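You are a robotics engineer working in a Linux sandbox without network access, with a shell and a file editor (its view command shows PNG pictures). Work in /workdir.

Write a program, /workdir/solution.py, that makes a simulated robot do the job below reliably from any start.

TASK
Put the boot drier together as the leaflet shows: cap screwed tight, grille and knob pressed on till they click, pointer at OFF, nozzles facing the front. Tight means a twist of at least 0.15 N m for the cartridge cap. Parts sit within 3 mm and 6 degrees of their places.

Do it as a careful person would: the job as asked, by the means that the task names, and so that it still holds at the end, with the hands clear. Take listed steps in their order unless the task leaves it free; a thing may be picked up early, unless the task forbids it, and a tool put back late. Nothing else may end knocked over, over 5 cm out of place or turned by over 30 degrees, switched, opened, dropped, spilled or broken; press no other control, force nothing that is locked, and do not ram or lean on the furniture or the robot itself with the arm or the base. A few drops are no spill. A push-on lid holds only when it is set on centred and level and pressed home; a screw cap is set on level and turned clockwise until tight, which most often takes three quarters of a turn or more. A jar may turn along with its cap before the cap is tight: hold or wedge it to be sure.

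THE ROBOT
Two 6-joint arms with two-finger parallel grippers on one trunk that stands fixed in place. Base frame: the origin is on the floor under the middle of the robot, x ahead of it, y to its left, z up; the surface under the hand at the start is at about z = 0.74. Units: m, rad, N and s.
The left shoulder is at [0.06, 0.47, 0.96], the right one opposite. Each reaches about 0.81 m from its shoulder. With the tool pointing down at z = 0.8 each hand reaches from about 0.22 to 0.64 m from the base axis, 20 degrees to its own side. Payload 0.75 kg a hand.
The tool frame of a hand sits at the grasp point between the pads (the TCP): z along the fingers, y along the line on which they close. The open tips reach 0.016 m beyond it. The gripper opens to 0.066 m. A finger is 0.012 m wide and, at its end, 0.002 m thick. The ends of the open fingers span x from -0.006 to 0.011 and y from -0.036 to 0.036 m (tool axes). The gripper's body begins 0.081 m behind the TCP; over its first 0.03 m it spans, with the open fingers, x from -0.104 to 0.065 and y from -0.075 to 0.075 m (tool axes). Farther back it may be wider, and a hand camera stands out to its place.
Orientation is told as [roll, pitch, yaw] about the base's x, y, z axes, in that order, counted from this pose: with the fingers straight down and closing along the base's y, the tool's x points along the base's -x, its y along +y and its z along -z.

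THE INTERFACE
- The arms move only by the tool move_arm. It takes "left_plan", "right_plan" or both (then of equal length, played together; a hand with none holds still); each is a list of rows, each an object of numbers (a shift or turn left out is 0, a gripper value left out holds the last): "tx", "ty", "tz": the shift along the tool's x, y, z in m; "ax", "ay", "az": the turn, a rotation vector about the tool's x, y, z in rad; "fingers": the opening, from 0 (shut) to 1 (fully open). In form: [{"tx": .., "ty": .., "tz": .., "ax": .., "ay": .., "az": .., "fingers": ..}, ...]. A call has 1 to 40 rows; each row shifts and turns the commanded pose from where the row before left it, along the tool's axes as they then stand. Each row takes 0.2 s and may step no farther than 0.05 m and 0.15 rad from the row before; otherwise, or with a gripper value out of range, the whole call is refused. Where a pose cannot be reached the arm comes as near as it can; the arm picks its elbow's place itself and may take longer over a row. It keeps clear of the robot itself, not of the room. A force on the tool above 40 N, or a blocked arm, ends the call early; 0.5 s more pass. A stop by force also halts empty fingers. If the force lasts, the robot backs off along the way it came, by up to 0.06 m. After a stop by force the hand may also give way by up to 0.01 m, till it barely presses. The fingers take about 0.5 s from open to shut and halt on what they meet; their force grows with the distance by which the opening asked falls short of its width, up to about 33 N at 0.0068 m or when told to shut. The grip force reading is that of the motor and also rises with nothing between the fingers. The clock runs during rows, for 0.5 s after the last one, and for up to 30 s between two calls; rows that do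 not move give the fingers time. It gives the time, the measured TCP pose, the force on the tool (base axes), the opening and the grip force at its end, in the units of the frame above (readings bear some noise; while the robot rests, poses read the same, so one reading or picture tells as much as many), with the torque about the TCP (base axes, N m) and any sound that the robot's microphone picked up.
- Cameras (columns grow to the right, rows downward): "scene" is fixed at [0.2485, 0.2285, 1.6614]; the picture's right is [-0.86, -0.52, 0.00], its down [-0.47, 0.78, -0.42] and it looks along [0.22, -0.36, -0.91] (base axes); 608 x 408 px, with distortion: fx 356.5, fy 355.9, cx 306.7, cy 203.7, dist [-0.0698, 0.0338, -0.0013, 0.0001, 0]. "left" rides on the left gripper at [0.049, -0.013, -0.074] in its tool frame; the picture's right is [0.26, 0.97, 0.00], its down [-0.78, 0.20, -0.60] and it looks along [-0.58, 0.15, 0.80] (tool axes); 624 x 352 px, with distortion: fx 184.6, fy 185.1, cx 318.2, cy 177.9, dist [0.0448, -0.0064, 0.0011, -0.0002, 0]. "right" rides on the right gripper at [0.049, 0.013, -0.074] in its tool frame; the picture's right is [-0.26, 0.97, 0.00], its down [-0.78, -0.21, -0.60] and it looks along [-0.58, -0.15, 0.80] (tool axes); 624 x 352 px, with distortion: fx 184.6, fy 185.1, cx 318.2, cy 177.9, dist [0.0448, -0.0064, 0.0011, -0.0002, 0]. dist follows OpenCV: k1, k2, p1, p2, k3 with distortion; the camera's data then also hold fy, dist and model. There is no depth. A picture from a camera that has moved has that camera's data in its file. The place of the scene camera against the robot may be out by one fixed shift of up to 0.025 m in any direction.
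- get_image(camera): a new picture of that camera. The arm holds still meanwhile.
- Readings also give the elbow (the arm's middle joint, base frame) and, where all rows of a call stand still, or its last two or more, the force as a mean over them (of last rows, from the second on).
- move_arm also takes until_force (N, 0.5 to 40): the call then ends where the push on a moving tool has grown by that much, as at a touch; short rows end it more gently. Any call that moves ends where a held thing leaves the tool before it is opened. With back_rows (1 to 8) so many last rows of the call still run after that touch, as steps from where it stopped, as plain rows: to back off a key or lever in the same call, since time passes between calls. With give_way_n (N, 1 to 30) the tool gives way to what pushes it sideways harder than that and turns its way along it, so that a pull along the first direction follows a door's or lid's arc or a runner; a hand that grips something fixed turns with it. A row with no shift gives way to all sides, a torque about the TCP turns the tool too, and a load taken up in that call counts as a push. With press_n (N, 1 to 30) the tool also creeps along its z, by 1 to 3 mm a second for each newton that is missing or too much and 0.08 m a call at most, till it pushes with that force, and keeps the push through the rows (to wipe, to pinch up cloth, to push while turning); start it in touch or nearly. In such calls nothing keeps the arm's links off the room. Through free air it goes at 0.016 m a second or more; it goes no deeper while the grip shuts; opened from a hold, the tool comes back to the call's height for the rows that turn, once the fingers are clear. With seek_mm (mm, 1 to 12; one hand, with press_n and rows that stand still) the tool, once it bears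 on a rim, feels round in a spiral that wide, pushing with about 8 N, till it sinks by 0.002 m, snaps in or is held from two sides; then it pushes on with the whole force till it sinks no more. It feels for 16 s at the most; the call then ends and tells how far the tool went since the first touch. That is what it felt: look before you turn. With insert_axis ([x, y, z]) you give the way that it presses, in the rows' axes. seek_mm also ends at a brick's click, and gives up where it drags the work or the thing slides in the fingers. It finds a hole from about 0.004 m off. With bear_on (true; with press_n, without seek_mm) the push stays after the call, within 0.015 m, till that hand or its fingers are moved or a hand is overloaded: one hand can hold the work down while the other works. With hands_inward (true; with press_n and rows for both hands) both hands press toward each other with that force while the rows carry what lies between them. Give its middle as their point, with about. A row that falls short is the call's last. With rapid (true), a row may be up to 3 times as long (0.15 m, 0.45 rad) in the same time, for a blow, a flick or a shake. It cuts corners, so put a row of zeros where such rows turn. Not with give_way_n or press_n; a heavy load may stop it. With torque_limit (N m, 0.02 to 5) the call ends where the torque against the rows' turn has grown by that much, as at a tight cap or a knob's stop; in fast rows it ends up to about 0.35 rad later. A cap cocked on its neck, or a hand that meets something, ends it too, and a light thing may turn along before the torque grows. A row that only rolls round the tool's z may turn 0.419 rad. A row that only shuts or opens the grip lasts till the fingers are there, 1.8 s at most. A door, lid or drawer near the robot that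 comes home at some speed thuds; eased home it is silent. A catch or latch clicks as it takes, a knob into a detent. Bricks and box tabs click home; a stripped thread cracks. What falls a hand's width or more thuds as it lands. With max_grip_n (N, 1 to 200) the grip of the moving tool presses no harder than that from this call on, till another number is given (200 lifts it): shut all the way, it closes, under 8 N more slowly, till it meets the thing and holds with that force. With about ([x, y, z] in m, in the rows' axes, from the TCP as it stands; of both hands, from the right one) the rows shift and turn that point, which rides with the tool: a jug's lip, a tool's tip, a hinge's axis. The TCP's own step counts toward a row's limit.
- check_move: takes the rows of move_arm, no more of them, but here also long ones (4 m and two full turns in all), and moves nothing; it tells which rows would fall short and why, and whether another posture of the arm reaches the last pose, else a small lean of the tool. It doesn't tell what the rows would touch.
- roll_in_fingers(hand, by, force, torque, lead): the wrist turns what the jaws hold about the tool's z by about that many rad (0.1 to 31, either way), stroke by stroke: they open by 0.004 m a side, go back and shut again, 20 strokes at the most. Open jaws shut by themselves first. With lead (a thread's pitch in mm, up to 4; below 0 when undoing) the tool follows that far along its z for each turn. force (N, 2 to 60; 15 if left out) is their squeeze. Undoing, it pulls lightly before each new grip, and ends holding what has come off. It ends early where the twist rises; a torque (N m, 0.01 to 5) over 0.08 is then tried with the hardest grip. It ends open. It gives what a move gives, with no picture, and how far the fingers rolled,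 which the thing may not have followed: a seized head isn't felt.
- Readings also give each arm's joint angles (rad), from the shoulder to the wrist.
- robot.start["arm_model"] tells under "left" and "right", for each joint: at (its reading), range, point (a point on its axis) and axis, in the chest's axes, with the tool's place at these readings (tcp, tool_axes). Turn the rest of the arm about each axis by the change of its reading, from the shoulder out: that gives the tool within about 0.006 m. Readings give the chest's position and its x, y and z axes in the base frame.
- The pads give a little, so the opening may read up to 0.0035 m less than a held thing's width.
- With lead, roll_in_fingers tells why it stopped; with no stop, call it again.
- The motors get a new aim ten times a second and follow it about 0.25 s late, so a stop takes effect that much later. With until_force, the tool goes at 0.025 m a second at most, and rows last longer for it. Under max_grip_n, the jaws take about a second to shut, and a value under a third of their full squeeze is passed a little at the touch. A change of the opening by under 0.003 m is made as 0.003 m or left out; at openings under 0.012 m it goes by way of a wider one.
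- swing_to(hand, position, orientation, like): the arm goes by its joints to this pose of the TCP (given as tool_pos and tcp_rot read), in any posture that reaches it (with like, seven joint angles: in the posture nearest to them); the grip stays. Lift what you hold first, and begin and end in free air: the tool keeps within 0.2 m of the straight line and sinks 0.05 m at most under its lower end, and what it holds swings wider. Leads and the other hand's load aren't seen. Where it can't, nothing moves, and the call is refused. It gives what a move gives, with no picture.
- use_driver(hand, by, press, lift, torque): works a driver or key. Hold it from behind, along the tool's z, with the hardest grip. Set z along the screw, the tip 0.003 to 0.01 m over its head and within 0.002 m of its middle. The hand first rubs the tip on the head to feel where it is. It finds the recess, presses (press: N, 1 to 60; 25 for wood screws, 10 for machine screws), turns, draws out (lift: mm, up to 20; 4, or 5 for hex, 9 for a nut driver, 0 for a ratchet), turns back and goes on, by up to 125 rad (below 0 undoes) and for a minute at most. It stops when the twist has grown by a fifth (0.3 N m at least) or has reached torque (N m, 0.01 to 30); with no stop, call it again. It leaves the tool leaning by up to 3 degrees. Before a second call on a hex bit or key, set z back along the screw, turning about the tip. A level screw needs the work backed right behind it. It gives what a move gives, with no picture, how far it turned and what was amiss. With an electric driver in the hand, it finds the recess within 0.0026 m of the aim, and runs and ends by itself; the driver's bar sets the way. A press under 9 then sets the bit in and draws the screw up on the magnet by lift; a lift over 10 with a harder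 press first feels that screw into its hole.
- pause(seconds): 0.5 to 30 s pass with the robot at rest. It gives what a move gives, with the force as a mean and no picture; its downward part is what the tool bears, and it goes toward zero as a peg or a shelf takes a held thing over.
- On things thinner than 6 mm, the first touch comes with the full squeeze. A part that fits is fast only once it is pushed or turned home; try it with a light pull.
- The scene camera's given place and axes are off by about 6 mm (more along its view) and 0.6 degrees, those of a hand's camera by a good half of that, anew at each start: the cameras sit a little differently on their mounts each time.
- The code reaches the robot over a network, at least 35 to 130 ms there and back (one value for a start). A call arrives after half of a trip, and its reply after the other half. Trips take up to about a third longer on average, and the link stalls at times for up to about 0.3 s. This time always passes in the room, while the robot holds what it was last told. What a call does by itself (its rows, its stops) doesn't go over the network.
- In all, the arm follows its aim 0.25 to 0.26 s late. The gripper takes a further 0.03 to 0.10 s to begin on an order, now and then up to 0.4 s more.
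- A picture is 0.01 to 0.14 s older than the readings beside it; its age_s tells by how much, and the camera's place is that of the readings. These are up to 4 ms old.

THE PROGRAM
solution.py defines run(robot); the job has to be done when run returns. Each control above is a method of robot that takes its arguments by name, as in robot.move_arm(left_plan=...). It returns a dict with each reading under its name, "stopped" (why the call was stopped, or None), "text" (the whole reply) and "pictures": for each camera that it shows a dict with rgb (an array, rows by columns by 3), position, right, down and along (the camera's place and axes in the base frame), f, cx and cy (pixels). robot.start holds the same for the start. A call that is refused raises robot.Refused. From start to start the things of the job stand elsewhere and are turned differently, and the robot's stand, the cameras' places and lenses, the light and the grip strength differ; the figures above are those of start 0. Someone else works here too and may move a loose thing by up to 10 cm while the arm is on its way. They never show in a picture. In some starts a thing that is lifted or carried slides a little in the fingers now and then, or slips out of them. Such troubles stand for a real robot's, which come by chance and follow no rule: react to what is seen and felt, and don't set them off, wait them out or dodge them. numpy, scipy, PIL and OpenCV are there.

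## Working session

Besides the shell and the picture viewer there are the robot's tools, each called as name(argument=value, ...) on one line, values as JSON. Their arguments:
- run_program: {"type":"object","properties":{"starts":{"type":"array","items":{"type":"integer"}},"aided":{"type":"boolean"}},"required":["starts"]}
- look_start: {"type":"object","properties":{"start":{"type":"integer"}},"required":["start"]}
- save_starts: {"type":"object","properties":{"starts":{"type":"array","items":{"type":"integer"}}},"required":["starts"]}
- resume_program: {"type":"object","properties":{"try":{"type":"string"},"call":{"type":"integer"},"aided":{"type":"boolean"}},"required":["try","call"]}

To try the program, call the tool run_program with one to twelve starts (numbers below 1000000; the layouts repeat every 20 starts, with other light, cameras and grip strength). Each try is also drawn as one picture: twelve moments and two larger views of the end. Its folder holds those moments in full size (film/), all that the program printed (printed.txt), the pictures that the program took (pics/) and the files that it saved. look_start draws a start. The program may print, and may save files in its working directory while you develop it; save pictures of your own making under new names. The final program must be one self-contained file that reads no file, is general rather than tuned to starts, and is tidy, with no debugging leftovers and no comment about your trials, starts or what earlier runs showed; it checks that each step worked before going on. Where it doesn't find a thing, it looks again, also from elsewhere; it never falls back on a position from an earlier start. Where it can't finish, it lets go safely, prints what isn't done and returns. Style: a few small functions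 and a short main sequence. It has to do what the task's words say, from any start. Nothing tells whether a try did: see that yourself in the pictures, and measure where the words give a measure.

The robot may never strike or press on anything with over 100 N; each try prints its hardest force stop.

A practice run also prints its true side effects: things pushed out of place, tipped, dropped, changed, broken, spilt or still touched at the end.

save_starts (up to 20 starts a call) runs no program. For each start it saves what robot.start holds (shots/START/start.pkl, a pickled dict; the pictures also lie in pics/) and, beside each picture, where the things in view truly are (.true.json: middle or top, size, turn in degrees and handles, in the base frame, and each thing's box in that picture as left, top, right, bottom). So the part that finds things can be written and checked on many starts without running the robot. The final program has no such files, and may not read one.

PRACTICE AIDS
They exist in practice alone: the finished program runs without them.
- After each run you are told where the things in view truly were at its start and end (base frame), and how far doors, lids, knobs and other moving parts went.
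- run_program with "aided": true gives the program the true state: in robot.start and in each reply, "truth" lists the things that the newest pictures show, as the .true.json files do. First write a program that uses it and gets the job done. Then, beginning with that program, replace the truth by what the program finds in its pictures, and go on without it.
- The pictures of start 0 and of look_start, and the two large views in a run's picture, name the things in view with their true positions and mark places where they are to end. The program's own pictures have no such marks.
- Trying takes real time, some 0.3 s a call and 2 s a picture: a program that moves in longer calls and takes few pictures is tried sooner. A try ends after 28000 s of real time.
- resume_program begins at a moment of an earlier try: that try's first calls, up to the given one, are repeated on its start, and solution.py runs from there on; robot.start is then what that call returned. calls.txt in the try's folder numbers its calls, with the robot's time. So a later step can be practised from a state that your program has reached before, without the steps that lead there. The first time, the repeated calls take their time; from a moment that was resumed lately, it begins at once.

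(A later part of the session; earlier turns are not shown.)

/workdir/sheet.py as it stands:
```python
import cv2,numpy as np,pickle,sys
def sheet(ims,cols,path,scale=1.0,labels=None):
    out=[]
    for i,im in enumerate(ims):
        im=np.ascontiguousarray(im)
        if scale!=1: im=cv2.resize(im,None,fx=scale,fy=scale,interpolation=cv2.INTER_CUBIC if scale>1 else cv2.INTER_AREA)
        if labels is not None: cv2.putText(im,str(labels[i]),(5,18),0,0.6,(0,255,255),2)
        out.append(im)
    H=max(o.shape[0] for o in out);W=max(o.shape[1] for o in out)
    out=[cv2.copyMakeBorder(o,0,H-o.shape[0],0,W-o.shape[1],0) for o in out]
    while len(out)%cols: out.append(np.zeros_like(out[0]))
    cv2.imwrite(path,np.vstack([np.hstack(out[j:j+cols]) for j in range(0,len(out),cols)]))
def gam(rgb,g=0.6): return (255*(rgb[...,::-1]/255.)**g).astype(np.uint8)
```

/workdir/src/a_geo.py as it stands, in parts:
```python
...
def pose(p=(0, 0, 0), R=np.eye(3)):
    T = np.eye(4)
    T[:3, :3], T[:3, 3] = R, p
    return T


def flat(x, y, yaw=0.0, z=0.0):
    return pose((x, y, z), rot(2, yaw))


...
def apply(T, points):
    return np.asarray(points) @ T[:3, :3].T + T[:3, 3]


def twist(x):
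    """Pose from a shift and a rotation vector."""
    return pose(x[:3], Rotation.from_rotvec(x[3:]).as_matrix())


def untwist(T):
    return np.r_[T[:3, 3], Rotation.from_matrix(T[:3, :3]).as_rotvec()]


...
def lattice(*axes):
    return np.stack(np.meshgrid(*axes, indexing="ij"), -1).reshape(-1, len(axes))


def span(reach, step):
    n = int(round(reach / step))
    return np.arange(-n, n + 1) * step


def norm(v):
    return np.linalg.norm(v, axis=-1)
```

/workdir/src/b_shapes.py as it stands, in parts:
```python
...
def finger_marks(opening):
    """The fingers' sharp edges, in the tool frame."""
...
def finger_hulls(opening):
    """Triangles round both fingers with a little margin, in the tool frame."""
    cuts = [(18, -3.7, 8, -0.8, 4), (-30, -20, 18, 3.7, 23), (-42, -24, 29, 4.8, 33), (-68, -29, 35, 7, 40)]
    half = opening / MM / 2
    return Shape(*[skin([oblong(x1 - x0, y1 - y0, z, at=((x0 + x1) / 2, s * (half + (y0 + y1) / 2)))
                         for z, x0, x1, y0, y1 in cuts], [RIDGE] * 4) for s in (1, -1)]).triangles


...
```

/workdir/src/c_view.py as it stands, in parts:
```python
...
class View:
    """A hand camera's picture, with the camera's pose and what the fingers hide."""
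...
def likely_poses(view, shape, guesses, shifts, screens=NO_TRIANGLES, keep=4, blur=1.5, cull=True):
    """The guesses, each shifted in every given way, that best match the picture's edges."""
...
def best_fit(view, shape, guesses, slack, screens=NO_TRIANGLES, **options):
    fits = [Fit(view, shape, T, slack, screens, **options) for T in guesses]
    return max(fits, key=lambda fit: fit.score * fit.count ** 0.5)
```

View /workdir/v/a.png

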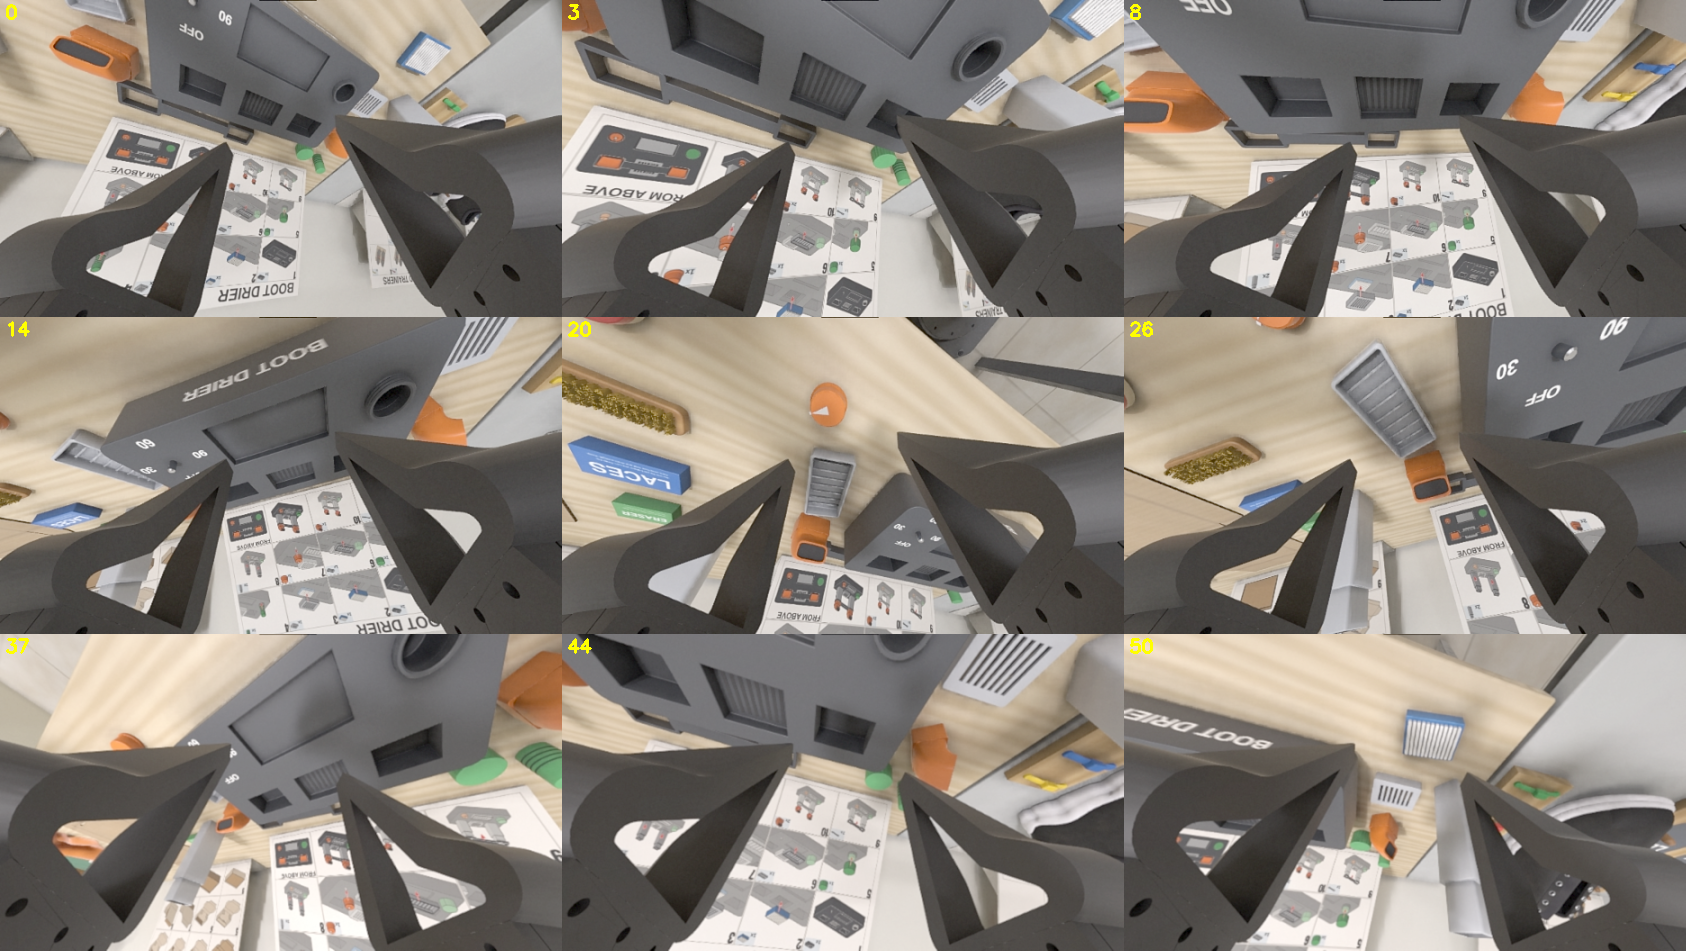

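```bash
cd /workdir && cat > src/d_kin.py <<'EOF'

# ---------------------------------------------------------------- an arm's joints

LIMITS = np.array([[-3.05, -1.81, 0.04, -3.05, 0.0, -3.05], [3.05, 1.22, 3.1, 3.05, 2.19, 3.05]])
UPPER, CRANK, FORE, HAND = 0.30584, 0.1958, 0.3, 0.1998  # link lengths; the upper arm is cranked
FLANGE = rot(1, np.pi / 2)


def forward(q):
    """Pose of the tool in the shoulder's frame."""
    fore = rot(2, q[0]) @ rot(1, q[1] + q[2] - np.pi / 2)
    R = fore @ rot(0, q[3]) @ rot(1, q[4]) @ rot(0, q[5]) @ FLANGE
    return pose(elbow_at(q) + FORE * fore[:, 0] + HAND * R[:, 2], R)


def elbow_at(q):
    return UPPER * (rot(2, q[0]) @ rot(1, q[1] + CRANK))[:, 2]


def inverse(T):
    """Joint angles for a tool pose in the shoulder's frame; the arm is straight if it is too far."""
    wrist = T[:3, 3] - HAND * T[:3, 2]
    bend = np.arccos(np.clip((wrist @ wrist - UPPER ** 2 - FORE ** 2) / (2 * UPPER * FORE), -1, 1))
    waist = np.arctan2(wrist[1], wrist[0])
    upper = np.arctan2(norm(wrist[:2]), wrist[2]) - np.arctan2(FORE * np.sin(bend), UPPER + FORE * np.cos(bend))
    R = (rot(2, waist) @ rot(1, upper + bend - np.pi / 2)).T @ T[:3, :3] @ FLANGE.T
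    return np.array([waist, upper - CRANK, bend + CRANK, np.arctan2(R[1, 0], -R[2, 0]),
                     np.arccos(np.clip(R[0, 0], -1, 1)), np.arctan2(R[0, 1], R[0, 2])])


def rows_through(poses):
    """Rows for move_arm that lead from the first of the poses through the others."""
    return [dict(zip(("tx", "ty", "tz", "ax", "ay", "az"), untwist(inv(a) @ b).tolist()))
            for a, b in zip(poses, poses[1:])]


def between(qa, qb, step, turn):
    """Joint angles on the way from qa to qb, the tool moving about step and turn at most each time."""
    poses = [forward(q) for q in np.linspace(qa, qb, 5)]
    moves = np.array([untwist(inv(a) @ b) for a, b in zip(poses, poses[1:])])
    count = 4 * max(norm(moves[:, :3]).max() / step, norm(moves[:, 3:]).max() / turn)
    return list(np.linspace(qa, qb, int(count) + 2)[1:])
EOF
cat > dev.py <<'EOF'
import pickle,time,sys,glob,json,os
MODS=['a_geo','b_shapes','c_view','d_kin','e_arm','f_find','g_plan','h_job']
def load(g,n=99):
    for m in MODS[:n]:
        if os.path.exists(f'/workdir/src/{m}.py'): exec(compile(open(f'/workdir/src/{m}.py').read(),f'/workdir/src/{m}.py','exec'),g)
    g['np'].set_printoptions(precision=4,suppress=True,linewidth=170)
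def build(n,extra):
    s=''.join(open(f'/workdir/src/{m}.py').read()+'\n' for m in MODS[:n])
    for e in extra: s+='\n'+open('/workdir/'+e).read()
    open('/workdir/solution.py','w').write(s)
if __name__=='__main__': build(int(sys.argv[1]),sys.argv[2:])
EOF
cat > t2.py <<'EOF'
from dev import *
load(globals(),4)
X=pickle.load(open('mount.pkl','rb'))
for k in (0,1,5,9):
  s=pickle.load(open(f'shots/{k}/start.pkl','rb'))
  for h,sd in(('left',1),('right',-1)):
    R=Rotation.from_euler('xyz',s[h+'_tcp_rot']).as_matrix()@np.diag([-1.,1,-1])
    S=pose([0.06,0.47*sd,0.96])
    T=inv(S)@pose(s[h+'_tool_pos'],R);q=inverse(T)
    p=s['pictures'][h];C=pose(p['position'],np.array([p['right'],p['down'],p['along']]).T)
    print(q,np.abs(forward(q)-T).max().round(6),np.array(s[h+'_joint angles'])[[0,1,3,4,5,6]],untwist(inv(S@T)@C),s['arm_model'][h]['point'][1])
print({k:v for k,v in s.items() if k not in('pictures','arm_model','text')});print({k:v for k,v in p.items() if k!='rgb'})
EOF
python3 t2.py
```

```text
[-1.0566  0.3041  1.1471 -0.0017  1.7016 -1.0568] 0.0 [1.056 0.304 1.148 0.002 1.702 1.054] [ 0.049  -0.0129 -0.0754 -0.5453 -0.4182  1.2642] [0.06, 0.47, 0.0]
[0.678  0.0069 1.5335 0.0002 1.6126 0.676 ] 0.0 [0.679 0.007 1.534 0.    1.613 0.677] [ 0.049   0.014  -0.0739 -0.4486 -0.5826  1.7594] [0.06, -0.47, 0.0]
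[-0.9094  0.3193  1.3502  0.0003  1.4871 -0.9094] 0.0 [0.909 0.319 1.349 0.    1.487 0.908] [ 0.0483 -0.0123 -0.0757 -0.5443 -0.4177  1.2645] [0.06, 0.47, 0.0]
[ 1.0519  0.2606  1.2336 -0.0002  1.6577  1.0479] 0.0 [1.052 0.26  1.234 0.    1.658 1.047] [ 0.0479  0.0122 -0.0739 -0.4483 -0.5817  1.7592] [0.06, -0.47, 0.0]
[-0.9042  0.2854  1.3195 -0.002   1.5472 -0.9041] 0.0 [0.904 0.284 1.319 0.002 1.548 0.902] [ 0.0482 -0.0128 -0.0752 -0.5438 -0.4174  1.265 ] [0.06, 0.47, 0.0]
[ 1.0407  0.1543  1.2335 -0.0002  1.7641  1.0406] 0.0 [1.04  0.154 1.234 0.    1.763 1.038] [ 0.0487  0.012  -0.0739 -0.4486 -0.5804  1.7589] [0.06, -0.47, 0.0]
[-0.8865  0.1911  1.3532  0.0003  1.6087 -0.8865] 0.0 [0.887 0.192 1.353 0.    1.609 0.885] [ 0.0488 -0.013  -0.0752 -0.5459 -0.4202  1.2652] [0.06, 0.47, 0.0]
[ 1.0464  0.2047  1.2694 -0.0002  1.6777  1.0464] 0.0 [1.045 0.204 1.269 0.    1.677 1.045] [ 0.0487  0.0136 -0.0738 -0.4508 -0.5837  1.7602] [0.06, -0.47, 0.0]
{'stopped': None, 't': 0.0, 'left_tool_pos': [0.3211, 0.15, 1.0514], 'left_tcp_rot': [0.009, 0.007, 0.0], 'left_wrist_force': [1.0, -0.4, -0.2], 'left_torque': [-0.04, 0.01, -0.03], 'left_opening': 0.066, 'left_finger_force': 0.0, 'left_joint angles': [0.887, 0.192, 0.0, 1.353, 0.0, 1.609, 0.885], 'left_elbow': [0.133, 0.3801, 1.2429], 'right_tool_pos': [0.2682, -0.1101, 1.0708], 'right_tcp_rot': [-0.009, 0.005, 0.0], 'right_wrist_force': [0.0, 0.5, -0.1], 'right_torque': [-0.01, 0.0, -0.02], 'right_opening': 0.066, 'right_finger_force': 0.2, 'right_joint angles': [1.045, 0.204, 0.0, 1.269, 0.0, 1.677, 1.045], 'right_elbow': [0.12, -0.3671, 1.2421], 'chest position': [-0.0001, 0.0001, 0.9601], 'chest axes': [[1.0, 0.0, 0.0], [0.0, 1.0, 0.0], [0.0, 0.0, 1.0]]}
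{'position': array([ 0.2199, -0.0958,  1.1447]), 'right': array([ 0.257 ,  0.9664, -0.0085]), 'down': array([ 0.777 , -0.2014,  0.5964]), 'along': array([ 0.5746, -0.1599, -0.8026]), 'f': 184.6, 'cx': 318.2, 'cy': 177.9, 'fy': 185.1, 'dist': array([ 0.0448, -0.0064,  0.0011, -0.0002,  0.    ]), 'model': 'radial', 'age_s': 0.039}
```

```bash
cd /workdir && cat > e4.py <<'EOF'
import pickle
LOG=[]
def toolR(yaw,lean=0.): return rot(2,yaw)@rot(1,-lean)@np.diag([-1.,1,-1])
class A:
    def __init__(s,robot,hand):
        s.robot,s.hand=robot,hand;s.side=1 if hand=='left' else -1
        s.S=pose([0.06,0.47*s.side,0.96]);s.read(robot.start);s.aim=s.q.copy()
    def read(s,r):
        h=s.hand;s.r={k:v for k,v in r.items() if k not in('pictures','truth')}
        s.q=inverse(inv(s.S)@pose(r[h+'_tool_pos'],Rotation.from_euler('xyz',r[h+'_tcp_rot']).as_matrix()@np.diag([-1.,1,-1])))
    def goq(s,q,tag,step=0.04,turn=0.12,still=1,**kw):
        rows=rows_through([forward(x) for x in [s.aim]+between(s.aim,q,step,turn)])+[{'tx':0.}]*still
        q0=s.q.copy();a0=s.aim.copy()
        while rows:
            s.read(s.robot.move_arm(**{s.hand+'_plan':rows[:40]},**kw));rows=rows[40:]
        s.aim=np.array(q);LOG.append(dict(tag=tag,hand=s.hand,aim=s.aim,q=s.q,q0=q0,a0=a0,r=s.r))
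        if s.r['stopped']:print('STOP',s.r['text'])
    def ik(s,p,R): return inverse(inv(s.S)@pose(p,R))
    def snap(s,cam=None):
        g=s.robot.get_image(camera=cam or s.hand);LOG[-1].setdefault('pics',{})[cam or s.hand]=g['pictures'][cam or s.hand]
def run(robot):
    rng=np.random.default_rng(int(abs(robot.start['left_tool_pos'][0])*1e4))
    arms=[A(robot,h) for h in('left','right')]
    park=lambda a:a.goq(a.ik([0.25,0.42*a.side,1.1],toolR(0)),'park')
    for a in arms:park(a)
    for a in arms:
        n=0
        while n<16:
            p=np.array([rng.uniform(0.25,0.52),a.side*rng.uniform(-0.03,0.33),rng.uniform(0.97,1.08)])
            yaw=np.arctan2(-p[1],0.55-p[0])*0.8+rng.uniform(-0.6,0.6);lean=rng.uniform(-0.3,0.3)
            R=toolR(yaw,lean)
            if p[0]>0.45 and p[2]<1.03:continue
            q=a.ik(p,R)
            if q[2]<0.6 or q[4]<0.4 or (np.abs(q)[[3,5]]>2.8).any():continue
            n+=1;a.goq(q,'far');a.snap()
            sg=rng.choice([-1,1],6);d=sg*np.array([25,50,35,25,25,25])/1000
            a.goq(q+d,'near',0.006,0.02);a.goq(q-d*0.6,'near',0.006,0.02);a.snap()
        park(a)
    L,Rr=arms
    L.goq(L.ik([0.33,0.10,1.0],toolR(-np.pi/2,0.7)),'x')
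    for yaw in(0,np.pi/2,-np.pi/2):
        Rr.goq(Rr.ik([0.36,-0.16,1.02],toolR(yaw)),'body');Rr.snap('left');Rr.snap('scene');LOG[-1]['ql']=L.q
    pickle.dump((LOG,robot.start),open('log.pkl','wb'))
EOF
python3 dev.py 4 e4.py
```

```text
(no output)
```

run_program(starts=[21,22,27], aided=true)

```text
start 21: the program ran to its end; ended at 245 s after 174 calls; force stops 0; side effects: none; picture: runs/006_start21/film.png
truly, at the start (base frame, m): boot drier base middle [0.37, 0.055, 0.775], turned -89.0 degrees; pleated air filter middle [0.234, 0.344, 0.75], turned 92.0 degrees; scent cartridge middle [0.543, 0.34, 0.765], turned -81.0 degrees; drip catcher middle [0.331, -0.175, 0.749], turned 108.0 degrees; air duct middle [0.336, 0.347, 0.819], turned -177.0 degrees; shoe nozzle middle [0.394, 0.247, 0.774], turned 135.0 degrees; air duct middle [0.508, -0.201, 0.819], turned -139.0 degrees; shoe nozzle middle [0.414, -0.163, 0.774], turned -84.0 degrees; duct brace middle [0.237, 0.164, 0.747], turned -87.0 degrees; filter grille middle [0.309, 0.254, 0.747], turned -76.0 degrees; cartridge cap middle [0.446, 0.335, 0.753], turned 159.0 degrees; timer knob middle [0.219, -0.152, 0.75], turned -174.0 degrees; suede brush middle [0.318, -0.315, 0.749], turned -90.0 degrees; spare laces middle [0.395, -0.315, 0.748], turned -90.0 degrees; red polish tin middle [0.235, -0.315, 0.748], turned -90.0 degrees; leaflet middle [0.59, 0.089, 0.88], turned -85.0 degrees
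truly, at the end (base frame, m): boot drier base middle [0.37, 0.055, 0.775], turned -89.0 degrees; pleated air filter middle [0.234, 0.344, 0.75], turned 92.0 degrees; scent cartridge middle [0.543, 0.34, 0.765], turned -81.0 degrees; drip catcher middle [0.331, -0.175, 0.749], turned 108.0 degrees; air duct middle [0.336, 0.347, 0.819], turned -177.0 degrees; shoe nozzle middle [0.394, 0.247, 0.774], turned 135.0 degrees; air duct middle [0.508, -0.201, 0.819], turned -139.0 degrees; shoe nozzle middle [0.414, -0.163, 0.774], turned -84.0 degrees; duct brace middle [0.237, 0.164, 0.747], turned -87.0 degrees; filter grille middle [0.309, 0.254, 0.747], turned -76.0 degrees; timer knob middle [0.219, -0.152, 0.75], turned -174.0 degrees; leaflet middle [0.59, 0.089, 0.88], turned -85.0 degrees; spare laces middle [0.395, -0.315, 0.748], turned -90.0 degrees; suede brush middle [0.318, -0.315, 0.749], turned -90.0 degrees; suede eraser middle [0.472, -0.315, 0.748], turned -90.0 degrees; red polish tin middle [0.235, -0.315, 0.748], turned -90.0 degrees
truly, parts that move: tongue of the washed left trainer turns from 0 (shut) to 50 (open) degrees: -0 at the start, -0 to -0 on the way, -0 at the end; brown box left front ear turns from 90 (shut) to 0 (open) degrees: -0 at the start, -0 to -0 on the way, -0 at the end; brown box left side turns from 90 (shut) to 0 (open) degrees: 0 at the start, 0 to 0 on the way, 0 at the end; brown box left back ear turns from 90 (shut) to 0 (open) degrees: 0 at the start, 0 to 0 on the way, 0 at the end

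start 22: the program ran to its end; ended at 251 s after 174 calls; force stops 0; side effects: none; picture: runs/006_start22/film.png
truly, at the start (base frame, m): boot drier base middle [0.362, -0.017, 0.775], turned -90.0 degrees; pleated air filter middle [0.501, 0.029, 0.75], turned -121.0 degrees; scent cartridge middle [0.489, 0.247, 0.765], turned 166.0 degrees; drip catcher middle [0.318, -0.225, 0.749], turned -92.0 degrees; air duct middle [0.509, 0.148, 0.819], turned -87.0 degrees; shoe nozzle middle [0.428, 0.176, 0.774], turned -116.0 degrees; air duct middle [0.478, -0.326, 0.819], turned 53.0 degrees; shoe nozzle middle [0.394, -0.248, 0.774], turned -75.0 degrees; duct brace middle [0.235, 0.035, 0.747], turned -93.0 degrees; filter grille middle [0.325, 0.205, 0.747], turned -99.0 degrees; cartridge cap middle [0.4, 0.243, 0.753], turned -90.0 degrees; timer knob middle [0.203, -0.23, 0.75], turned 74.0 degrees; leaflet middle [0.634, -0.035, 0.88], turned -90.0 degrees; suede brush middle [0.318, -0.415, 0.749], turned -90.0 degrees; spare laces middle [0.395, -0.415, 0.748], turned -90.0 degrees; red polish tin middle [0.235, -0.415, 0.748], turned -90.0 degrees
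truly, at the end (base frame, m): boot drier base middle [0.362, -0.017, 0.775], turned -90.0 degrees; pleated air filter middle [0.501, 0.029, 0.75], turned -121.0 degrees; scent cartridge middle [0.489, 0.247, 0.765], turned 166.0 degrees; drip catcher middle [0.318, -0.225, 0.749], turned -92.0 degrees; air duct middle [0.509, 0.148, 0.819], turned -87.0 degrees; air duct middle [0.478, -0.326, 0.819], turned 53.0 degrees; shoe nozzle middle [0.394, -0.248, 0.774], turned -75.0 degrees; duct brace middle [0.235, 0.035, 0.747], turned -93.0 degrees; filter grille middle [0.325, 0.205, 0.747], turned -99.0 degrees; timer knob middle [0.203, -0.23, 0.75], turned 74.0 degrees; red lace strap middle [0.325, 0.337, 0.757], turned -90.0 degrees; white lace strap middle [0.285, 0.337, 0.757], turned -90.0 degrees; blue lace strap middle [0.365, 0.337, 0.757], turned -90.0 degrees; leaflet middle [0.634, -0.035, 0.88], turned -90.0 degrees; green lace strap middle [0.245, 0.337, 0.757], turned -90.0 degrees; spare laces middle [0.395, -0.415, 0.748], turned -90.0 degrees
truly, parts that move: tongue of the washed left trainer turns from 0 (shut) to 50 (open) degrees: -0 at the start, -0 to -0 on the way, -0 at the end; brown box left front ear turns from 90 (shut) to 0 (open) degrees: -0 at the start, -0 to -0 on the way, -0 at the end

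start 27: the program ran to its end; ended at 237 s after 174 calls; force stops 0; side effects: none; picture: runs/006_start27/film.png
truly, at the start (base frame, m): boot drier base middle [0.464, -0.069, 0.775], turned -91.0 degrees; pleated air filter middle [0.32, 0.122, 0.75], turned -87.0 degrees; scent cartridge middle [0.558, 0.134, 0.765], turned 87.0 degrees; drip catcher middle [0.408, -0.304, 0.749], turned -97.0 degrees; air duct middle [0.601, 0.04, 0.819], turned 72.0 degrees; shoe nozzle middle [0.497, 0.113, 0.774], turned -111.0 degrees; air duct middle [0.589, -0.344, 0.819], turned 115.0 degrees; shoe nozzle middle [0.497, -0.312, 0.774], turned -56.0 degrees; duct brace middle [0.313, -0.115, 0.747], turned -82.0 degrees; filter grille middle [0.405, 0.137, 0.747], turned -106.0 degrees; cartridge cap middle [0.488, 0.188, 0.753], turned -77.0 degrees; timer knob middle [0.324, -0.289, 0.75], turned -137.0 degrees; suede brush middle [0.418, -0.465, 0.749], turned -90.0 degrees; spare laces middle [0.495, -0.465, 0.748], turned -90.0 degrees; red polish tin middle [0.335, -0.465, 0.748], turned -90.0 degrees; suede eraser middle [0.572, -0.465, 0.748], turned -90.0 degrees
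truly, at the end (base frame, m): boot drier base middle [0.464, -0.069, 0.775], turned -91.0 degrees; pleated air filter middle [0.32, 0.122, 0.75], turned -87.0 degrees; scent cartridge middle [0.558, 0.134, 0.765], turned 87.0 degrees; drip catcher middle [0.408, -0.304, 0.749], turned -97.0 degrees; air duct middle [0.601, 0.04, 0.819], turned 72.0 degrees; shoe nozzle middle [0.497, 0.113, 0.774], turned -111.0 degrees; air duct middle [0.589, -0.344, 0.819], turned 115.0 degrees; shoe nozzle middle [0.497, -0.312, 0.774], turned -56.0 degrees; duct brace middle [0.313, -0.115, 0.747], turned -82.0 degrees; filter grille middle [0.405, 0.137, 0.747], turned -106.0 degrees; cartridge cap middle [0.488, 0.188, 0.753], turned -77.0 degrees; timer knob middle [0.324, -0.289, 0.75], turned -137.0 degrees; green lace strap middle [0.345, 0.287, 0.757], turned -90.0 degrees; white lace strap middle [0.385, 0.287, 0.757], turned -90.0 degrees; blue lace strap middle [0.465, 0.287, 0.757], turned -90.0 degrees; yellow lace strap middle [0.505, 0.287, 0.757], turned -90.0 degrees
truly, parts that move: tongue of the washed left trainer turns from 0 (shut) to 50 (open) degrees: -0 at the start, -0 to -0 on the way, -0 at the end; brown box left front ear turns from 90 (shut) to 0 (open) degrees: -0 at the start, -0 to -0 on the way, -0 at the end
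```

```bash
cd /workdir && cat > t3.py <<'EOF'
from dev import *
load(globals(),4)
from sheet import *
LOG,st=pickle.load(open('runs/006_start21/log.pkl','rb'))
ims=[gam(l['pics'][c]['rgb']) for c in('left','scene') for l in LOG if l['tag']=='body']
sheet(ims,3,'v/a.png',0.95)
for k in (21,22,27):
  LOG,st=pickle.load(open(f'runs/006_start{k}/log.pkl','rb'))
  for h in('left','right'):
    N=[l for l in LOG if l['hand']==h and l['tag']=='near']
    off=np.array([l['aim']-l['q'] for l in N])*1000;d=np.array([l['q']-l['q0'] for l in N])*1000;da=np.array([l['aim']-l['a0'] for l in N])
    print(k,h)
    for j in range(6):
        up=(d[:,j]>3)&(da[:,j]>0);dn=(d[:,j]<-3)&(da[:,j]<0)
        print('  j',j,'up n=%d %.1f±%.1f'%(up.sum(),off[up,j].mean(),off[up,j].std()),' down n=%d %.1f±%.1f'%(dn.sum(),off[dn,j].mean(),off[dn,j].std()))
EOF
python3 t3.py
```

```text
21 left
  j 0 up n=16 -3.3±2.5  down n=16 -8.0±2.2
  j 1 up n=16 6.8±5.1  down n=16 -24.4±11.0
  j 2 up n=16 12.5±7.5  down n=16 -4.8±6.9
  j 3 up n=16 10.1±4.3  down n=16 5.1±3.2
  j 4 up n=16 0.4±5.2  down n=16 -4.9±3.8
  j 5 up n=16 -2.6±3.3  down n=16 -8.7±3.3
21 right
  j 0 up n=16 5.0±2.4  down n=16 -2.1±2.1
  j 1 up n=16 9.1±5.2  down n=16 -25.2±7.3
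  j 2 up n=16 8.7±5.6  down n=16 -6.1±5.0
  j 3 up n=16 1.2±4.5  down n=16 -6.5±5.3
  j 4 up n=16 3.7±3.5  down n=16 -6.3±4.6
  j 5 up n=16 4.1±3.5  down n=16 -4.4±3.4
22 left
  j 0 up n=16 -0.1±3.4  down n=16 -4.8±3.0
  j 1 up n=14 19.1±3.5  down n=14 -15.9±7.5
  j 2 up n=16 -1.1±3.5  down n=16 -13.9±5.3
  j 3 up n=16 6.8±4.7  down n=16 2.4±4.7
  j 4 up n=16 10.7±4.6  down n=16 1.5±2.8
  j 5 up n=16 3.1±4.9  down n=16 -5.1±3.5
22 right
  j 0 up n=16 3.7±2.2  down n=16 -2.3±2.8
  j 1 up n=16 6.3±5.9  down n=15 -27.3±6.8
  j 2 up n=15 7.3±4.7  down n=16 -2.1±7.7
  j 3 up n=16 3.9±4.1  down n=16 -2.2±4.7
  j 4 up n=16 3.3±4.2  down n=15 -2.8±5.0
  j 5 up n=16 1.2±4.0  down n=16 -2.5±3.9
27 left
  j 0 up n=16 -1.4±2.9  down n=16 -5.6±2.9
  j 1 up n=16 13.8±3.2  down n=16 -22.1±4.5
  j 2 up n=16 5.3±4.9  down n=16 -8.4±3.4
  j 3 up n=16 8.3±3.6  down n=16 2.5±4.8
  j 4 up n=16 5.5±3.8  down n=16 -0.8±4.5
  j 5 up n=16 -0.9±3.4  down n=16 -7.8±3.9
27 right
  j 0 up n=16 -1.6±3.3  down n=16 -6.5±2.6
  j 1 up n=16 6.7±5.3  down n=16 -29.5±9.2
  j 2 up n=16 7.9±5.2  down n=16 -9.4±5.8
  j 3 up n=16 13.2±3.9  down n=16 9.5±4.6
  j 4 up n=16 1.6±4.9  down n=16 -4.8±3.2
  j 5 up n=16 -3.5±5.9  down n=16 -8.6±2.5
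```

View /workdir/v/a.png

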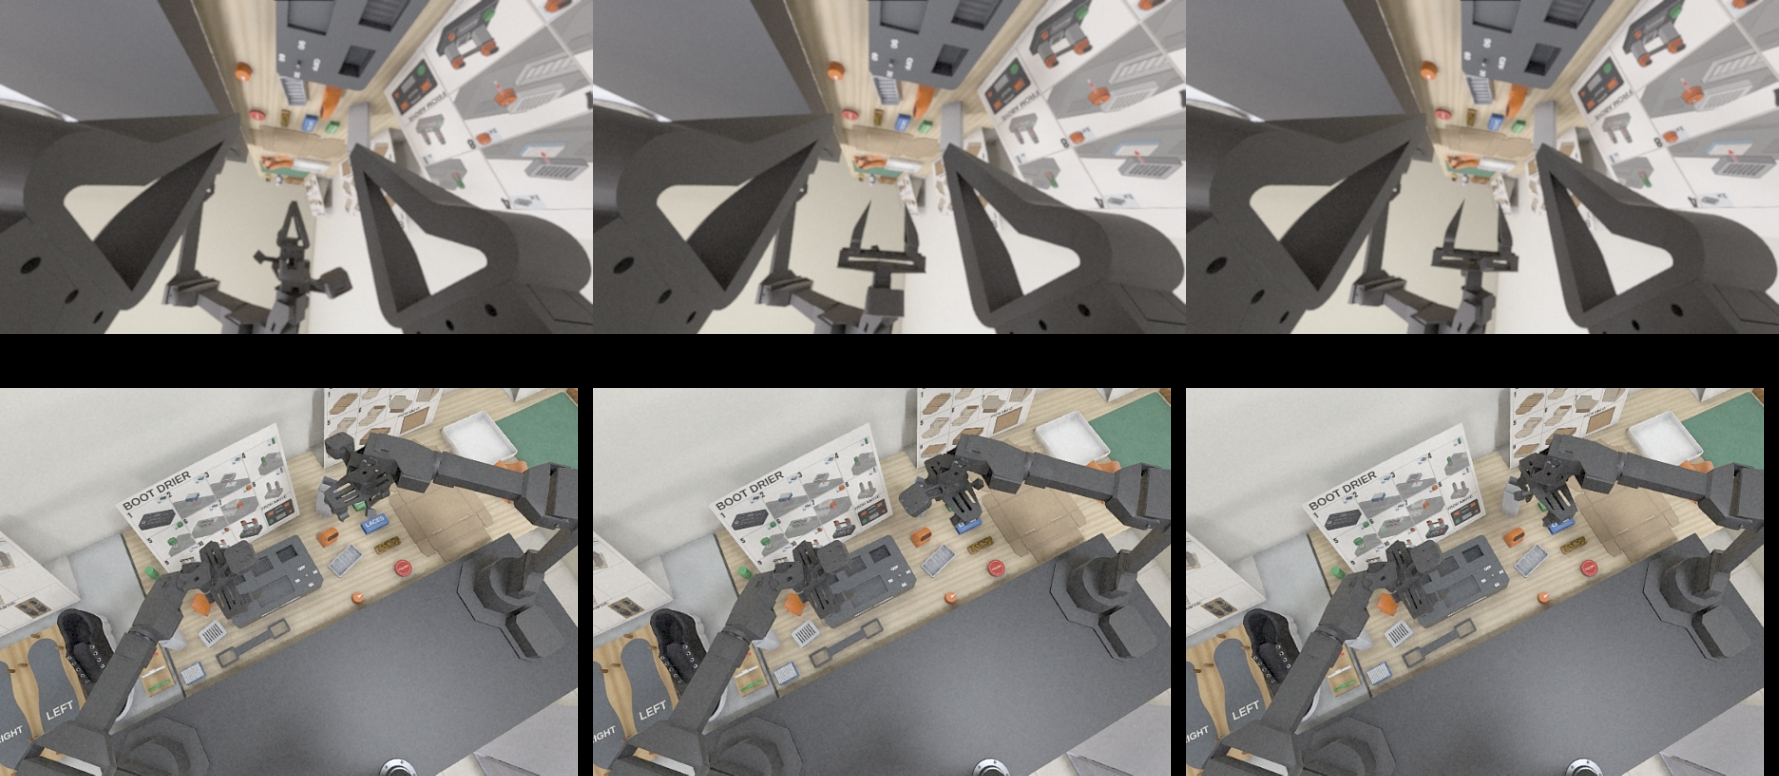

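```bash
cd /workdir && cat > t4.py <<'EOF'
from dev import *
load(globals(),4)
from sheet import *
def tool_read(r,h): return pose(r[h+'_tool_pos'],Rotation.from_euler('xyz',r[h+'_tcp_rot']).as_matrix()@np.diag([-1.,1,-1]))
def camT(p): return pose(p['position'],Rotation.from_matrix(np.array([p['right'],p['down'],p['along']]).T).as_matrix())
def fingerfit(st,h):
    p=st['pictures'][h];X=inv(tool_read(st,h))@camT(p);v=View(p,np.eye(4));M=finger_marks(st[h+'_opening'])
    g=likely_poses(v,M,[inv(X)],lattice(*[span(8*MM,0.8*MM)]*3),blur=1.0)
    f=best_fit(v,M,g,[4*MM]*3+[0.4*DEG]*3,expected=inv(X),pivot=X)
    return inv(f.pose),f.score,X
OUT={}
for k,B in ((21,flat(0.37,0.055,-89*DEG,0.74)),(22,flat(0.362,-0.017,-90*DEG,0.74)),(27,flat(0.464,-0.069,-91*DEG,0.74))):
  LOG,st=pickle.load(open(f'runs/006_start{k}/log.pkl','rb'))
  for h,sd in(('left',1),('right',-1)):
    t=time.time();XT,sc,X=fingerfit(st,h);print(k,h,'finger',sc,untwist(XT@inv(X))*1000,time.time()-t)
    S0=inv(B)@pose([0.06,0.47*sd,0.96]);fing=apply(inv(XT),finger_hulls(0.066))
    N=[l for l in LOG if l['hand']==h and 'pics' in l and l['tag']!='body']
    x=np.zeros(12);sight=[]
    cam=lambda x,q:S0@twist(x[6:])@forward(q+x[:6])@XT
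    def solve(sight,x):
        def f(x): return np.r_[np.ravel([untwist(inv(cam(x,q))@C)*([1000]*3+[200]*3) for q,C in sight]),x[:6]*10,x[6:]*30]
        return least_squares(f,x,loss='soft_l1').x
    for it in range(2):
      old=sight;sight=[]
      for i,l in enumerate(N):
        v=View(l['pics'][h],cam(x,l['q']),fing)
        if it==0 and len(sight)<3:
            C=v.camera;gs=[C@twist(np.r_[0,0,0,r])@inv(C) for r in lattice([0],[0],span(6*DEG,3*DEG))]
            g=likely_poses(v,BASE,gs,lattice(span(0.06,0.004),span(0.06,0.004),span(0.02,0.01)),blur=2.5,keep=6)
        else: g=[np.eye(4)]
        f=best_fit(v,BASE,g,[0.02]*3+[0.1]*3,reaches=(8,6,4,3,2,2))
        if f.score>0.55 and f.count>150:
            sight.append((l['q'],inv(f.pose)@v.camera));l['fit']=f;l['C']=sight[-1][1]
            if it==0:x=solve(sight,x)
      x=solve(sight,x);e=np.array([untwist(C@inv(cam(x,q))) for q,C in sight])*([1000]*3+[57.3]*3)
      e2=np.array([np.r_[(C[:3,3]-cam(x,q)[:3,3])*1000] for q,C in sight])
      print('  n',len(sight),'of',len(N),'rms at base',np.sqrt((e**2).mean(0)).round(2),'cam',np.sqrt((e2**2).mean(0)).round(2),'off',np.degrees(x[:6]).round(1),x[6:]*([1000]*3+[57.3]*3))
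    OUT[k,h]=dict(XT=XT,S0=S0,x=x,N=[dict(q=l['q'],q0=l['q0'],aim=l['aim'],C=l['C'],W=l['fit'].weight,score=l['fit'].score,count=l['fit'].count) for l in N if 'C' in l])
pickle.dump(OUT,open('cal1.pkl','wb'))
EOF
python3 t4.py
```

```text
21 left finger 0.8826049253505227 [-1.3387  2.1262  0.1082 -9.124  -2.6059 -1.1107] 0.6318819522857666
  n 19 of 32 rms at base [2.26 3.06 3.18 0.61 0.39 0.17] cam [1.39 2.88 4.69] off [-1.1  0.6 -0.1  1.8 -1.9  1.1] [-4.3546  5.9893  4.8158  0.4913 -0.7912 -0.1171]
  n 30 of 32 rms at base [1.59 1.69 1.27 0.55 0.45 0.15] cam [1.95 3.16 2.74] off [-1.   0.7 -0.7  1.8 -1.4  1.2] [-4.7471  5.5283  4.254   0.5948 -0.5537 -0.115 ]
21 right finger 0.9476960978125756 [ 1.2086  3.412  -1.9432 -2.5555  1.3803 -5.3375] 0.5544412136077881
  n 24 of 32 rms at base [0.86 2.57 3.1  0.75 0.82 0.51] cam [6.91 3.91 3.08] off [ 0.1  0.1  1.3 -0.5  0.  -2.4] [ 3.5207  1.9702  7.6752  0.0463 -0.3072  0.0062]
  n 24 of 32 rms at base [0.84 2.48 3.01 0.7  0.84 0.52] cam [7.   3.68 2.95] off [ 0.1  0.1  1.2 -0.5  0.  -2.4] [ 3.5056  1.923   7.6279  0.0405 -0.3005  0.0063]
22 left finger 0.9532366081556909 [ 0.3338 -2.3901  2.9214 -2.2522 -3.0254  2.2238] 0.5420689582824707
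  n 29 of 32 rms at base [1.03 0.94 0.56 0.29 0.26 0.12] cam [1.22 1.53 1.05] off [-0.4  0.2 -0.2  1.2 -2.3 -1. ] [-8.3196  2.2357  3.7659  0.4855 -0.3577 -0.0491]
  n 29 of 32 rms at base [1.   0.9  0.59 0.26 0.25 0.12] cam [1.18 1.48 0.95] off [-0.5  0.3 -0.3  1.3 -2.2 -1. ] [-8.0725  2.3646  3.4732  0.3468 -0.3901 -0.0552]
22 right finger 0.9362230682536705 [ 1.7443  1.5874 -0.8203  1.3248 -5.9716 -1.014 ] 0.5539100170135498
  n 30 of 32 rms at base [1.28 1.   0.89 0.27 0.44 0.11] cam [1.76 1.75 2.52] off [-0.3  0.   0.5  0.1 -1.3 -1.1] [-5.265   2.2052  4.7241  0.0443 -0.107  -0.0372]
  n 30 of 32 rms at base [1.3  1.01 0.91 0.26 0.44 0.11] cam [1.78 1.64 2.55] off [-0.3 -0.   0.5  0.1 -1.3 -1.1] [-5.2748  2.2461  4.5625  0.0414 -0.1021 -0.0375]
27 left finger 0.8975256213810994 [ 1.3435 -3.1764 -1.108  -0.2439 -4.8589  7.1416] 0.5681774616241455
  n 23 of 32 rms at base [0.97 1.15 0.89 0.33 0.22 0.12] cam [0.75 2.02 1.2 ] off [-0.7  0.3  0.3  1.9  0.8 -2.8] [ 5.9474  0.2379  3.4032 -0.1602 -0.3195 -0.0733]
  n 23 of 32 rms at base [0.99 1.18 0.87 0.33 0.22 0.12] cam [0.8  2.05 1.18] off [-0.7  0.3  0.3  1.9  0.8 -2.8] [ 5.8894  0.14    3.2361 -0.167  -0.3362 -0.0722]
27 right finger 0.9392975206532916 [-5.419  -2.6642  4.0472 -3.0914  0.8381 -5.8225] 0.4881587028503418
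  n 28 of 32 rms at base [0.69 0.79 0.71 0.25 0.17 0.14] cam [1.59 1.7  1.29] off [ 0.3 -0.3  0.2 -3.1  0.1  2.2] [-3.9529  6.6625  3.6474 -0.3199  0.2287  0.0367]
  n 28 of 32 rms at base [0.69 0.75 0.7  0.23 0.18 0.16] cam [1.63 1.63 1.29] off [ 0.3 -0.3  0.2 -3.1  0.1  2.2] [-3.9013  6.5745  3.7429 -0.3423  0.2291  0.037 ]
```

```bash
cd /workdir && cat > t5.py <<'EOF'
from dev import *
load(globals(),4)
OUT=pickle.load(open('cal1.pkl','rb'))
def torques(q):
    # rough gravity torques on the joints
    T=forward(q);e=elbow_at(q);w=T[:3,3]-HAND*T[:3,2]
    pts=[(0.8,e*0.66),(0.75,e+(w-e)*0.6),(0.12,w+T[:3,2]*0.04),(0.6,apply(T,[-0.025,0,-0.1]))]
    fore=rot(2,q[0])@rot(1,q[1]+q[2]-np.pi/2)
    ax=[UP,rot(2,q[0])[:,1],rot(2,q[0])[:,1],fore[:,0],(fore@rot(0,q[3]))[:,1],T[:3,2]];org=[0*e,0*e,e,w,w,w];first=[0,0,1,2,2,3]
    return np.array([sum(np.cross(p-org[j],[0,0,-9.81*m])@ax[j] for m,p in pts[first[j]:]) for j in range(6)])
if __name__=='__main__':
 for key,o in OUT.items():
  N=[n for n in o['N'] if n['score']>0.7];print(key,len(N),np.median([n['score'] for n in N]).round(2))
  for n in N:
    n['tau']=torques(n['q']);n['dir']=np.sign(n['q']-n['q0'])
    W=np.linalg.inv(np.linalg.inv(n['W']+1e-6*np.eye(6))*1.0+np.diag([0.3e-3]*3+[1.2e-3]*3)**2);n['L']=np.linalg.cholesky(W).T
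  def cam(x,n): return o['S0']@twist(x[6:12])@forward(n['q']+x[:6]+x[18:24]*n['tau']+x[24:30]*n['dir']+x[30:36]*np.sin(n['q'])+x[36:42]*np.cos(n['q']))@o['XT']@twist(x[12:18])
  for name,sc,sf,sd,ss in(('plain',1e-6,1e-6,1e-6,1e-6),('cam',1,1e-6,1e-6,1e-6),('flex',1e-6,1,1e-6,1e-6),('dir',1e-6,1e-6,1,1e-6),('sin',1e-6,1e-6,1e-6,1),('cam+flex',1,1,1e-6,1e-6),('all',1,1,1,1)):
    sig=np.r_[[0.05]*6,[0.02]*6,np.array([0.002]*3+[0.007]*3)*sc,[0.02*sf]*6,[0.005*sd]*6,[0.01*ss]*12]
    idx=np.where(sig>1e-6)[0]
    def full(y): x=np.zeros(42);x[idx]=y;return x
    def f(y): x=full(y);return np.r_[np.ravel([n['L']@untwist(cam(x,n)@inv(n['C'])) for n in N]),y/sig[idx]]
    r=least_squares(f,np.zeros(len(idx)),loss='soft_l1',f_scale=2,x_scale=sig[idx]);x=full(r.x)
    e=np.array([untwist(cam(x,n)@inv(n['C'])) for n in N])*([1000]*3+[57.3]*3)
    print('  %-9s cost %6.1f'%(name,r.cost),np.median(np.abs(e),0).round(2)*1.5,{'plain':x[:12],'cam':x[12:18],'flex':x[18:24],'dir':x[24:30],'sin':x[30:],'cam+flex':x[12:24],'all':x[18:30]}[name].round(4)*1000)
EOF
python3 t5.py
```

```text
(21, 'left') 30 0.79
  plain     cost  116.7 [0.84  1.02  0.96  0.615 0.36  0.105] [-12.5  11.8 -10.2  41.1 -21.6  26.2  -6.7   1.3   3.5  -1.5  -3.3  -2. ]
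  cam       cost  101.4 [0.915 0.99  1.065 0.63  0.345 0.105] [ 0.3 -0.8 -1.1 -1.  -0.3  0.1]
  flex      cost  108.5 [0.885 1.005 1.08  0.57  0.375 0.105] [ 0.  -0.1  3.3  6.2 -1.   1.3]
  dir       cost  115.9 [0.885 0.975 0.945 0.615 0.345 0.105] [ 0.  -0.2 -0.1  0.   0.1 -0.1]
  sin       cost  103.3 [0.705 0.99  0.945 0.615 0.315 0.09 ] [ -3.    1.7   7.4  -4.2  -8.6  -1.9   4.9 -10.2  -2.1   3.2   0.4   1.3]
  cam+flex  cost   99.2 [0.795 1.02  1.035 0.615 0.36  0.09 ] [  0.6   0.   -3.   -0.   -0.2   0.1  -0.   -0.1   0.9 -12.2  -8.1  -0.1]
  all       cost   89.7 [0.72  0.945 0.75  0.615 0.36  0.09 ] [-0.   0.6 -2.   3.   9.   0.9 -0.2 -0.1 -0.1  0.3 -0.  -0.2]
(21, 'right') 24 0.87
  plain     cost   83.4 [0.405 0.51  0.555 0.15  0.18  0.15 ] [  1.2  -4.5  -0.4  -7.5  19.2 -42.    3.5   0.6   2.5  -7.3   0.4   0.2]
  cam       cost   74.4 [0.435 0.3   0.525 0.135 0.165 0.12 ] [ 0.5 -0.4 -0.2 -0.1 -2.3 -3. ]
  flex      cost   78.3 [0.435 0.405 0.42  0.195 0.195 0.15 ] [ 0.  -0.8  1.8 -3.7 -1.4 -2.7]
  dir       cost   80.1 [0.36  0.48  0.6   0.15  0.165 0.135] [-0.1 -0.   0.1  0.1  0.4 -0.1]
  sin       cost   76.5 [0.51  0.375 0.375 0.195 0.21  0.135] [ 5.5 -0.6 -3.1  1.9  0.4  1.1  1.6  7.9 -0.6 -2.5  0.7  1.5]
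  cam+flex  cost   72.3 [0.51  0.33  0.495 0.165 0.195 0.12 ] [ 0.5  0.1 -0.9 -0.1 -2.  -2.8 -0.  -0.5  0.1 -4.4 -2.5 -2.2]
  all       cost   68.8 [0.375 0.3   0.375 0.135 0.165 0.135] [ 0.   0.3 -1.5 -0.6 -0.3 -2.3 -0.1 -0.1  0.2  0.   0.2 -0.1]
(22, 'left') 29 0.87
  plain     cost   43.8 [0.585 0.6   0.705 0.15  0.195 0.075] [ -9.8   1.4  -3.1  28.6 -37.3 -19.2  -8.2   1.2   1.9   1.1  -1.4  -1.6]
  cam       cost   37.4 [0.57  0.45  0.945 0.12  0.18  0.09 ] [ 0.3 -1.3 -0.1 -1.7 -0.5 -1.1]
  flex      cost   43.3 [0.585 0.63  0.615 0.15  0.21  0.075] [ 0.  -0.1 -1.5  2.3  2.2 -2.7]
  dir       cost   41.0 [0.645 0.435 0.615 0.12  0.195 0.075] [ 0.1 -0.   0.1  0.2  0.3  0.1]
  sin       cost   38.7 [0.54  0.45  0.645 0.135 0.225 0.075] [-4.   0.1 -3.6  1.1  8.4 -2.1 -2.1  4.4 -3.2  4.  -1.4  3.3]
  cam+flex  cost   35.6 [0.615 0.405 0.69  0.105 0.165 0.09 ] [ 0.5 -1.1 -1.3 -2.4 -0.6 -1.3 -0.  -0.2 -4.4 -2.9  0.3 -2.8]
  all       cost   30.8 [0.45  0.345 0.6   0.15  0.15  0.075] [ 0.  -0.7 -3.6 -0.2  0.8 -0.6  0.1 -0.   0.1  0.3  0.2  0.4]
(22, 'right') 30 0.84
  plain     cost  102.4 [0.66  0.645 0.78  0.255 0.24  0.075] [ -3.1   4.5   6.4   3.8 -25.6 -17.1  -4.9  -0.1   6.   -1.1  -3.9  -0.5]
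  cam       cost   62.6 [0.525 0.525 0.39  0.27  0.18  0.09 ] [-0.1 -1.9 -0.1 -6.2 -0.9 -1. ]
  flex      cost   94.5 [0.405 0.6   0.855 0.255 0.24  0.09 ] [-0.  -0.1 -1.4 -7.7 -1.5  2. ]
  dir       cost   90.6 [0.525 0.495 0.435 0.24  0.255 0.075] [0.1 0.5 0.4 0.4 0.1 0.2]
  sin       cost   82.4 [0.69  0.585 0.855 0.24  0.21  0.105] [  4.   12.    5.4   1.9 -21.   -0.4   3.8   9.3  -8.   -0.   -3.8   2.2]
  cam+flex  cost   54.9 [0.405 0.495 0.45  0.27  0.18  0.09 ] [ -0.1  -1.3  -1.4  -5.6  -1.7  -1.6  -0.   -0.6  -0.2 -11.3  -2.2  -0.9]
  all       cost   41.2 [0.24  0.39  0.555 0.24  0.15  0.09 ] [-0.   0.5  1.6 -9.4  1.3 -0.6 -0.1  0.3  0.4  0.1  0.4  0.4]
(27, 'left') 22 0.88
  plain     cost   40.8 [0.99  0.585 0.6   0.3   0.18  0.12 ] [-14.4  10.7   7.4  29.5   7.9 -51.5   7.7   3.    6.    0.1  -8.4  -2.3]
  cam       cost   23.8 [0.615 0.315 0.585 0.255 0.15  0.165] [ 0.  -1.4  0.2 -1.9  3.   1. ]
  flex      cost   39.3 [0.915 0.6   0.72  0.315 0.195 0.12 ] [ 0.  -0.5 -0.1 -1.4  3.4 -0.4]
  dir       cost   36.1 [1.035 0.465 0.675 0.285 0.165 0.12 ] [-0.2  0.2  0.1  0.   0.2 -1.1]
  sin       cost   28.8 [0.855 0.375 0.615 0.3   0.165 0.135] [-2.1  0.5  1.6  0.3 12.4 -3.9 -0.5 -9.8 -2.   0.4  1.5  0.1]
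  cam+flex  cost   22.7 [0.645 0.3   0.57  0.225 0.165 0.165] [ 0.  -1.7  0.5 -2.6  2.9  0.9 -0.  -0.4  1.1  1.8  0.2 -0.2]
  all       cost   17.5 [0.84 0.24 0.54 0.24 0.21 0.15] [-0.  -0.5  2.6  2.6 -1.   0.6 -0.  -0.2 -0.2  0.2 -0.1 -0.5]
(27, 'right') 28 0.82
  plain     cost   57.1 [0.66  0.255 0.63  0.165 0.12  0.12 ] [  7.4 -10.8   2.  -54.2   1.9  42.   -3.3   5.7   4.1 -12.    7.7   1.2]
  cam       cost   35.4 [0.42  0.255 0.33  0.18  0.09  0.105] [ 0.4 -0.6 -1.3 -0.9 -1.5 -0.5]
  flex      cost   42.9 [0.42  0.375 0.555 0.18  0.12  0.105] [-0.   0.1 -1.9  6.6  9.   0.1]
  dir       cost   54.5 [0.57  0.375 0.615 0.165 0.105 0.105] [ 0.   0.2  0.2 -0.1 -0.1 -0.6]
  sin       cost   39.2 [0.48  0.255 0.495 0.18  0.12  0.105] [ 6.2  7.5 -3.3 -3.5 -0.  -0.7  2.5 -0.2 -3.7 -2.1  3.9  2.8]
  cam+flex  cost   35.2 [0.39  0.255 0.315 0.18  0.09  0.105] [ 0.3 -0.6 -1.5 -0.9 -1.5 -0.5  0.  -0.1 -0.7 -1.8  0.1 -0.2]
  all       cost   26.1 [0.315 0.285 0.24  0.135 0.09  0.06 ] [-0.   0.3 -3.   8.7  0.7 -0.5  0.   0.1  0.2 -0.1 -0.1  0.2]
```

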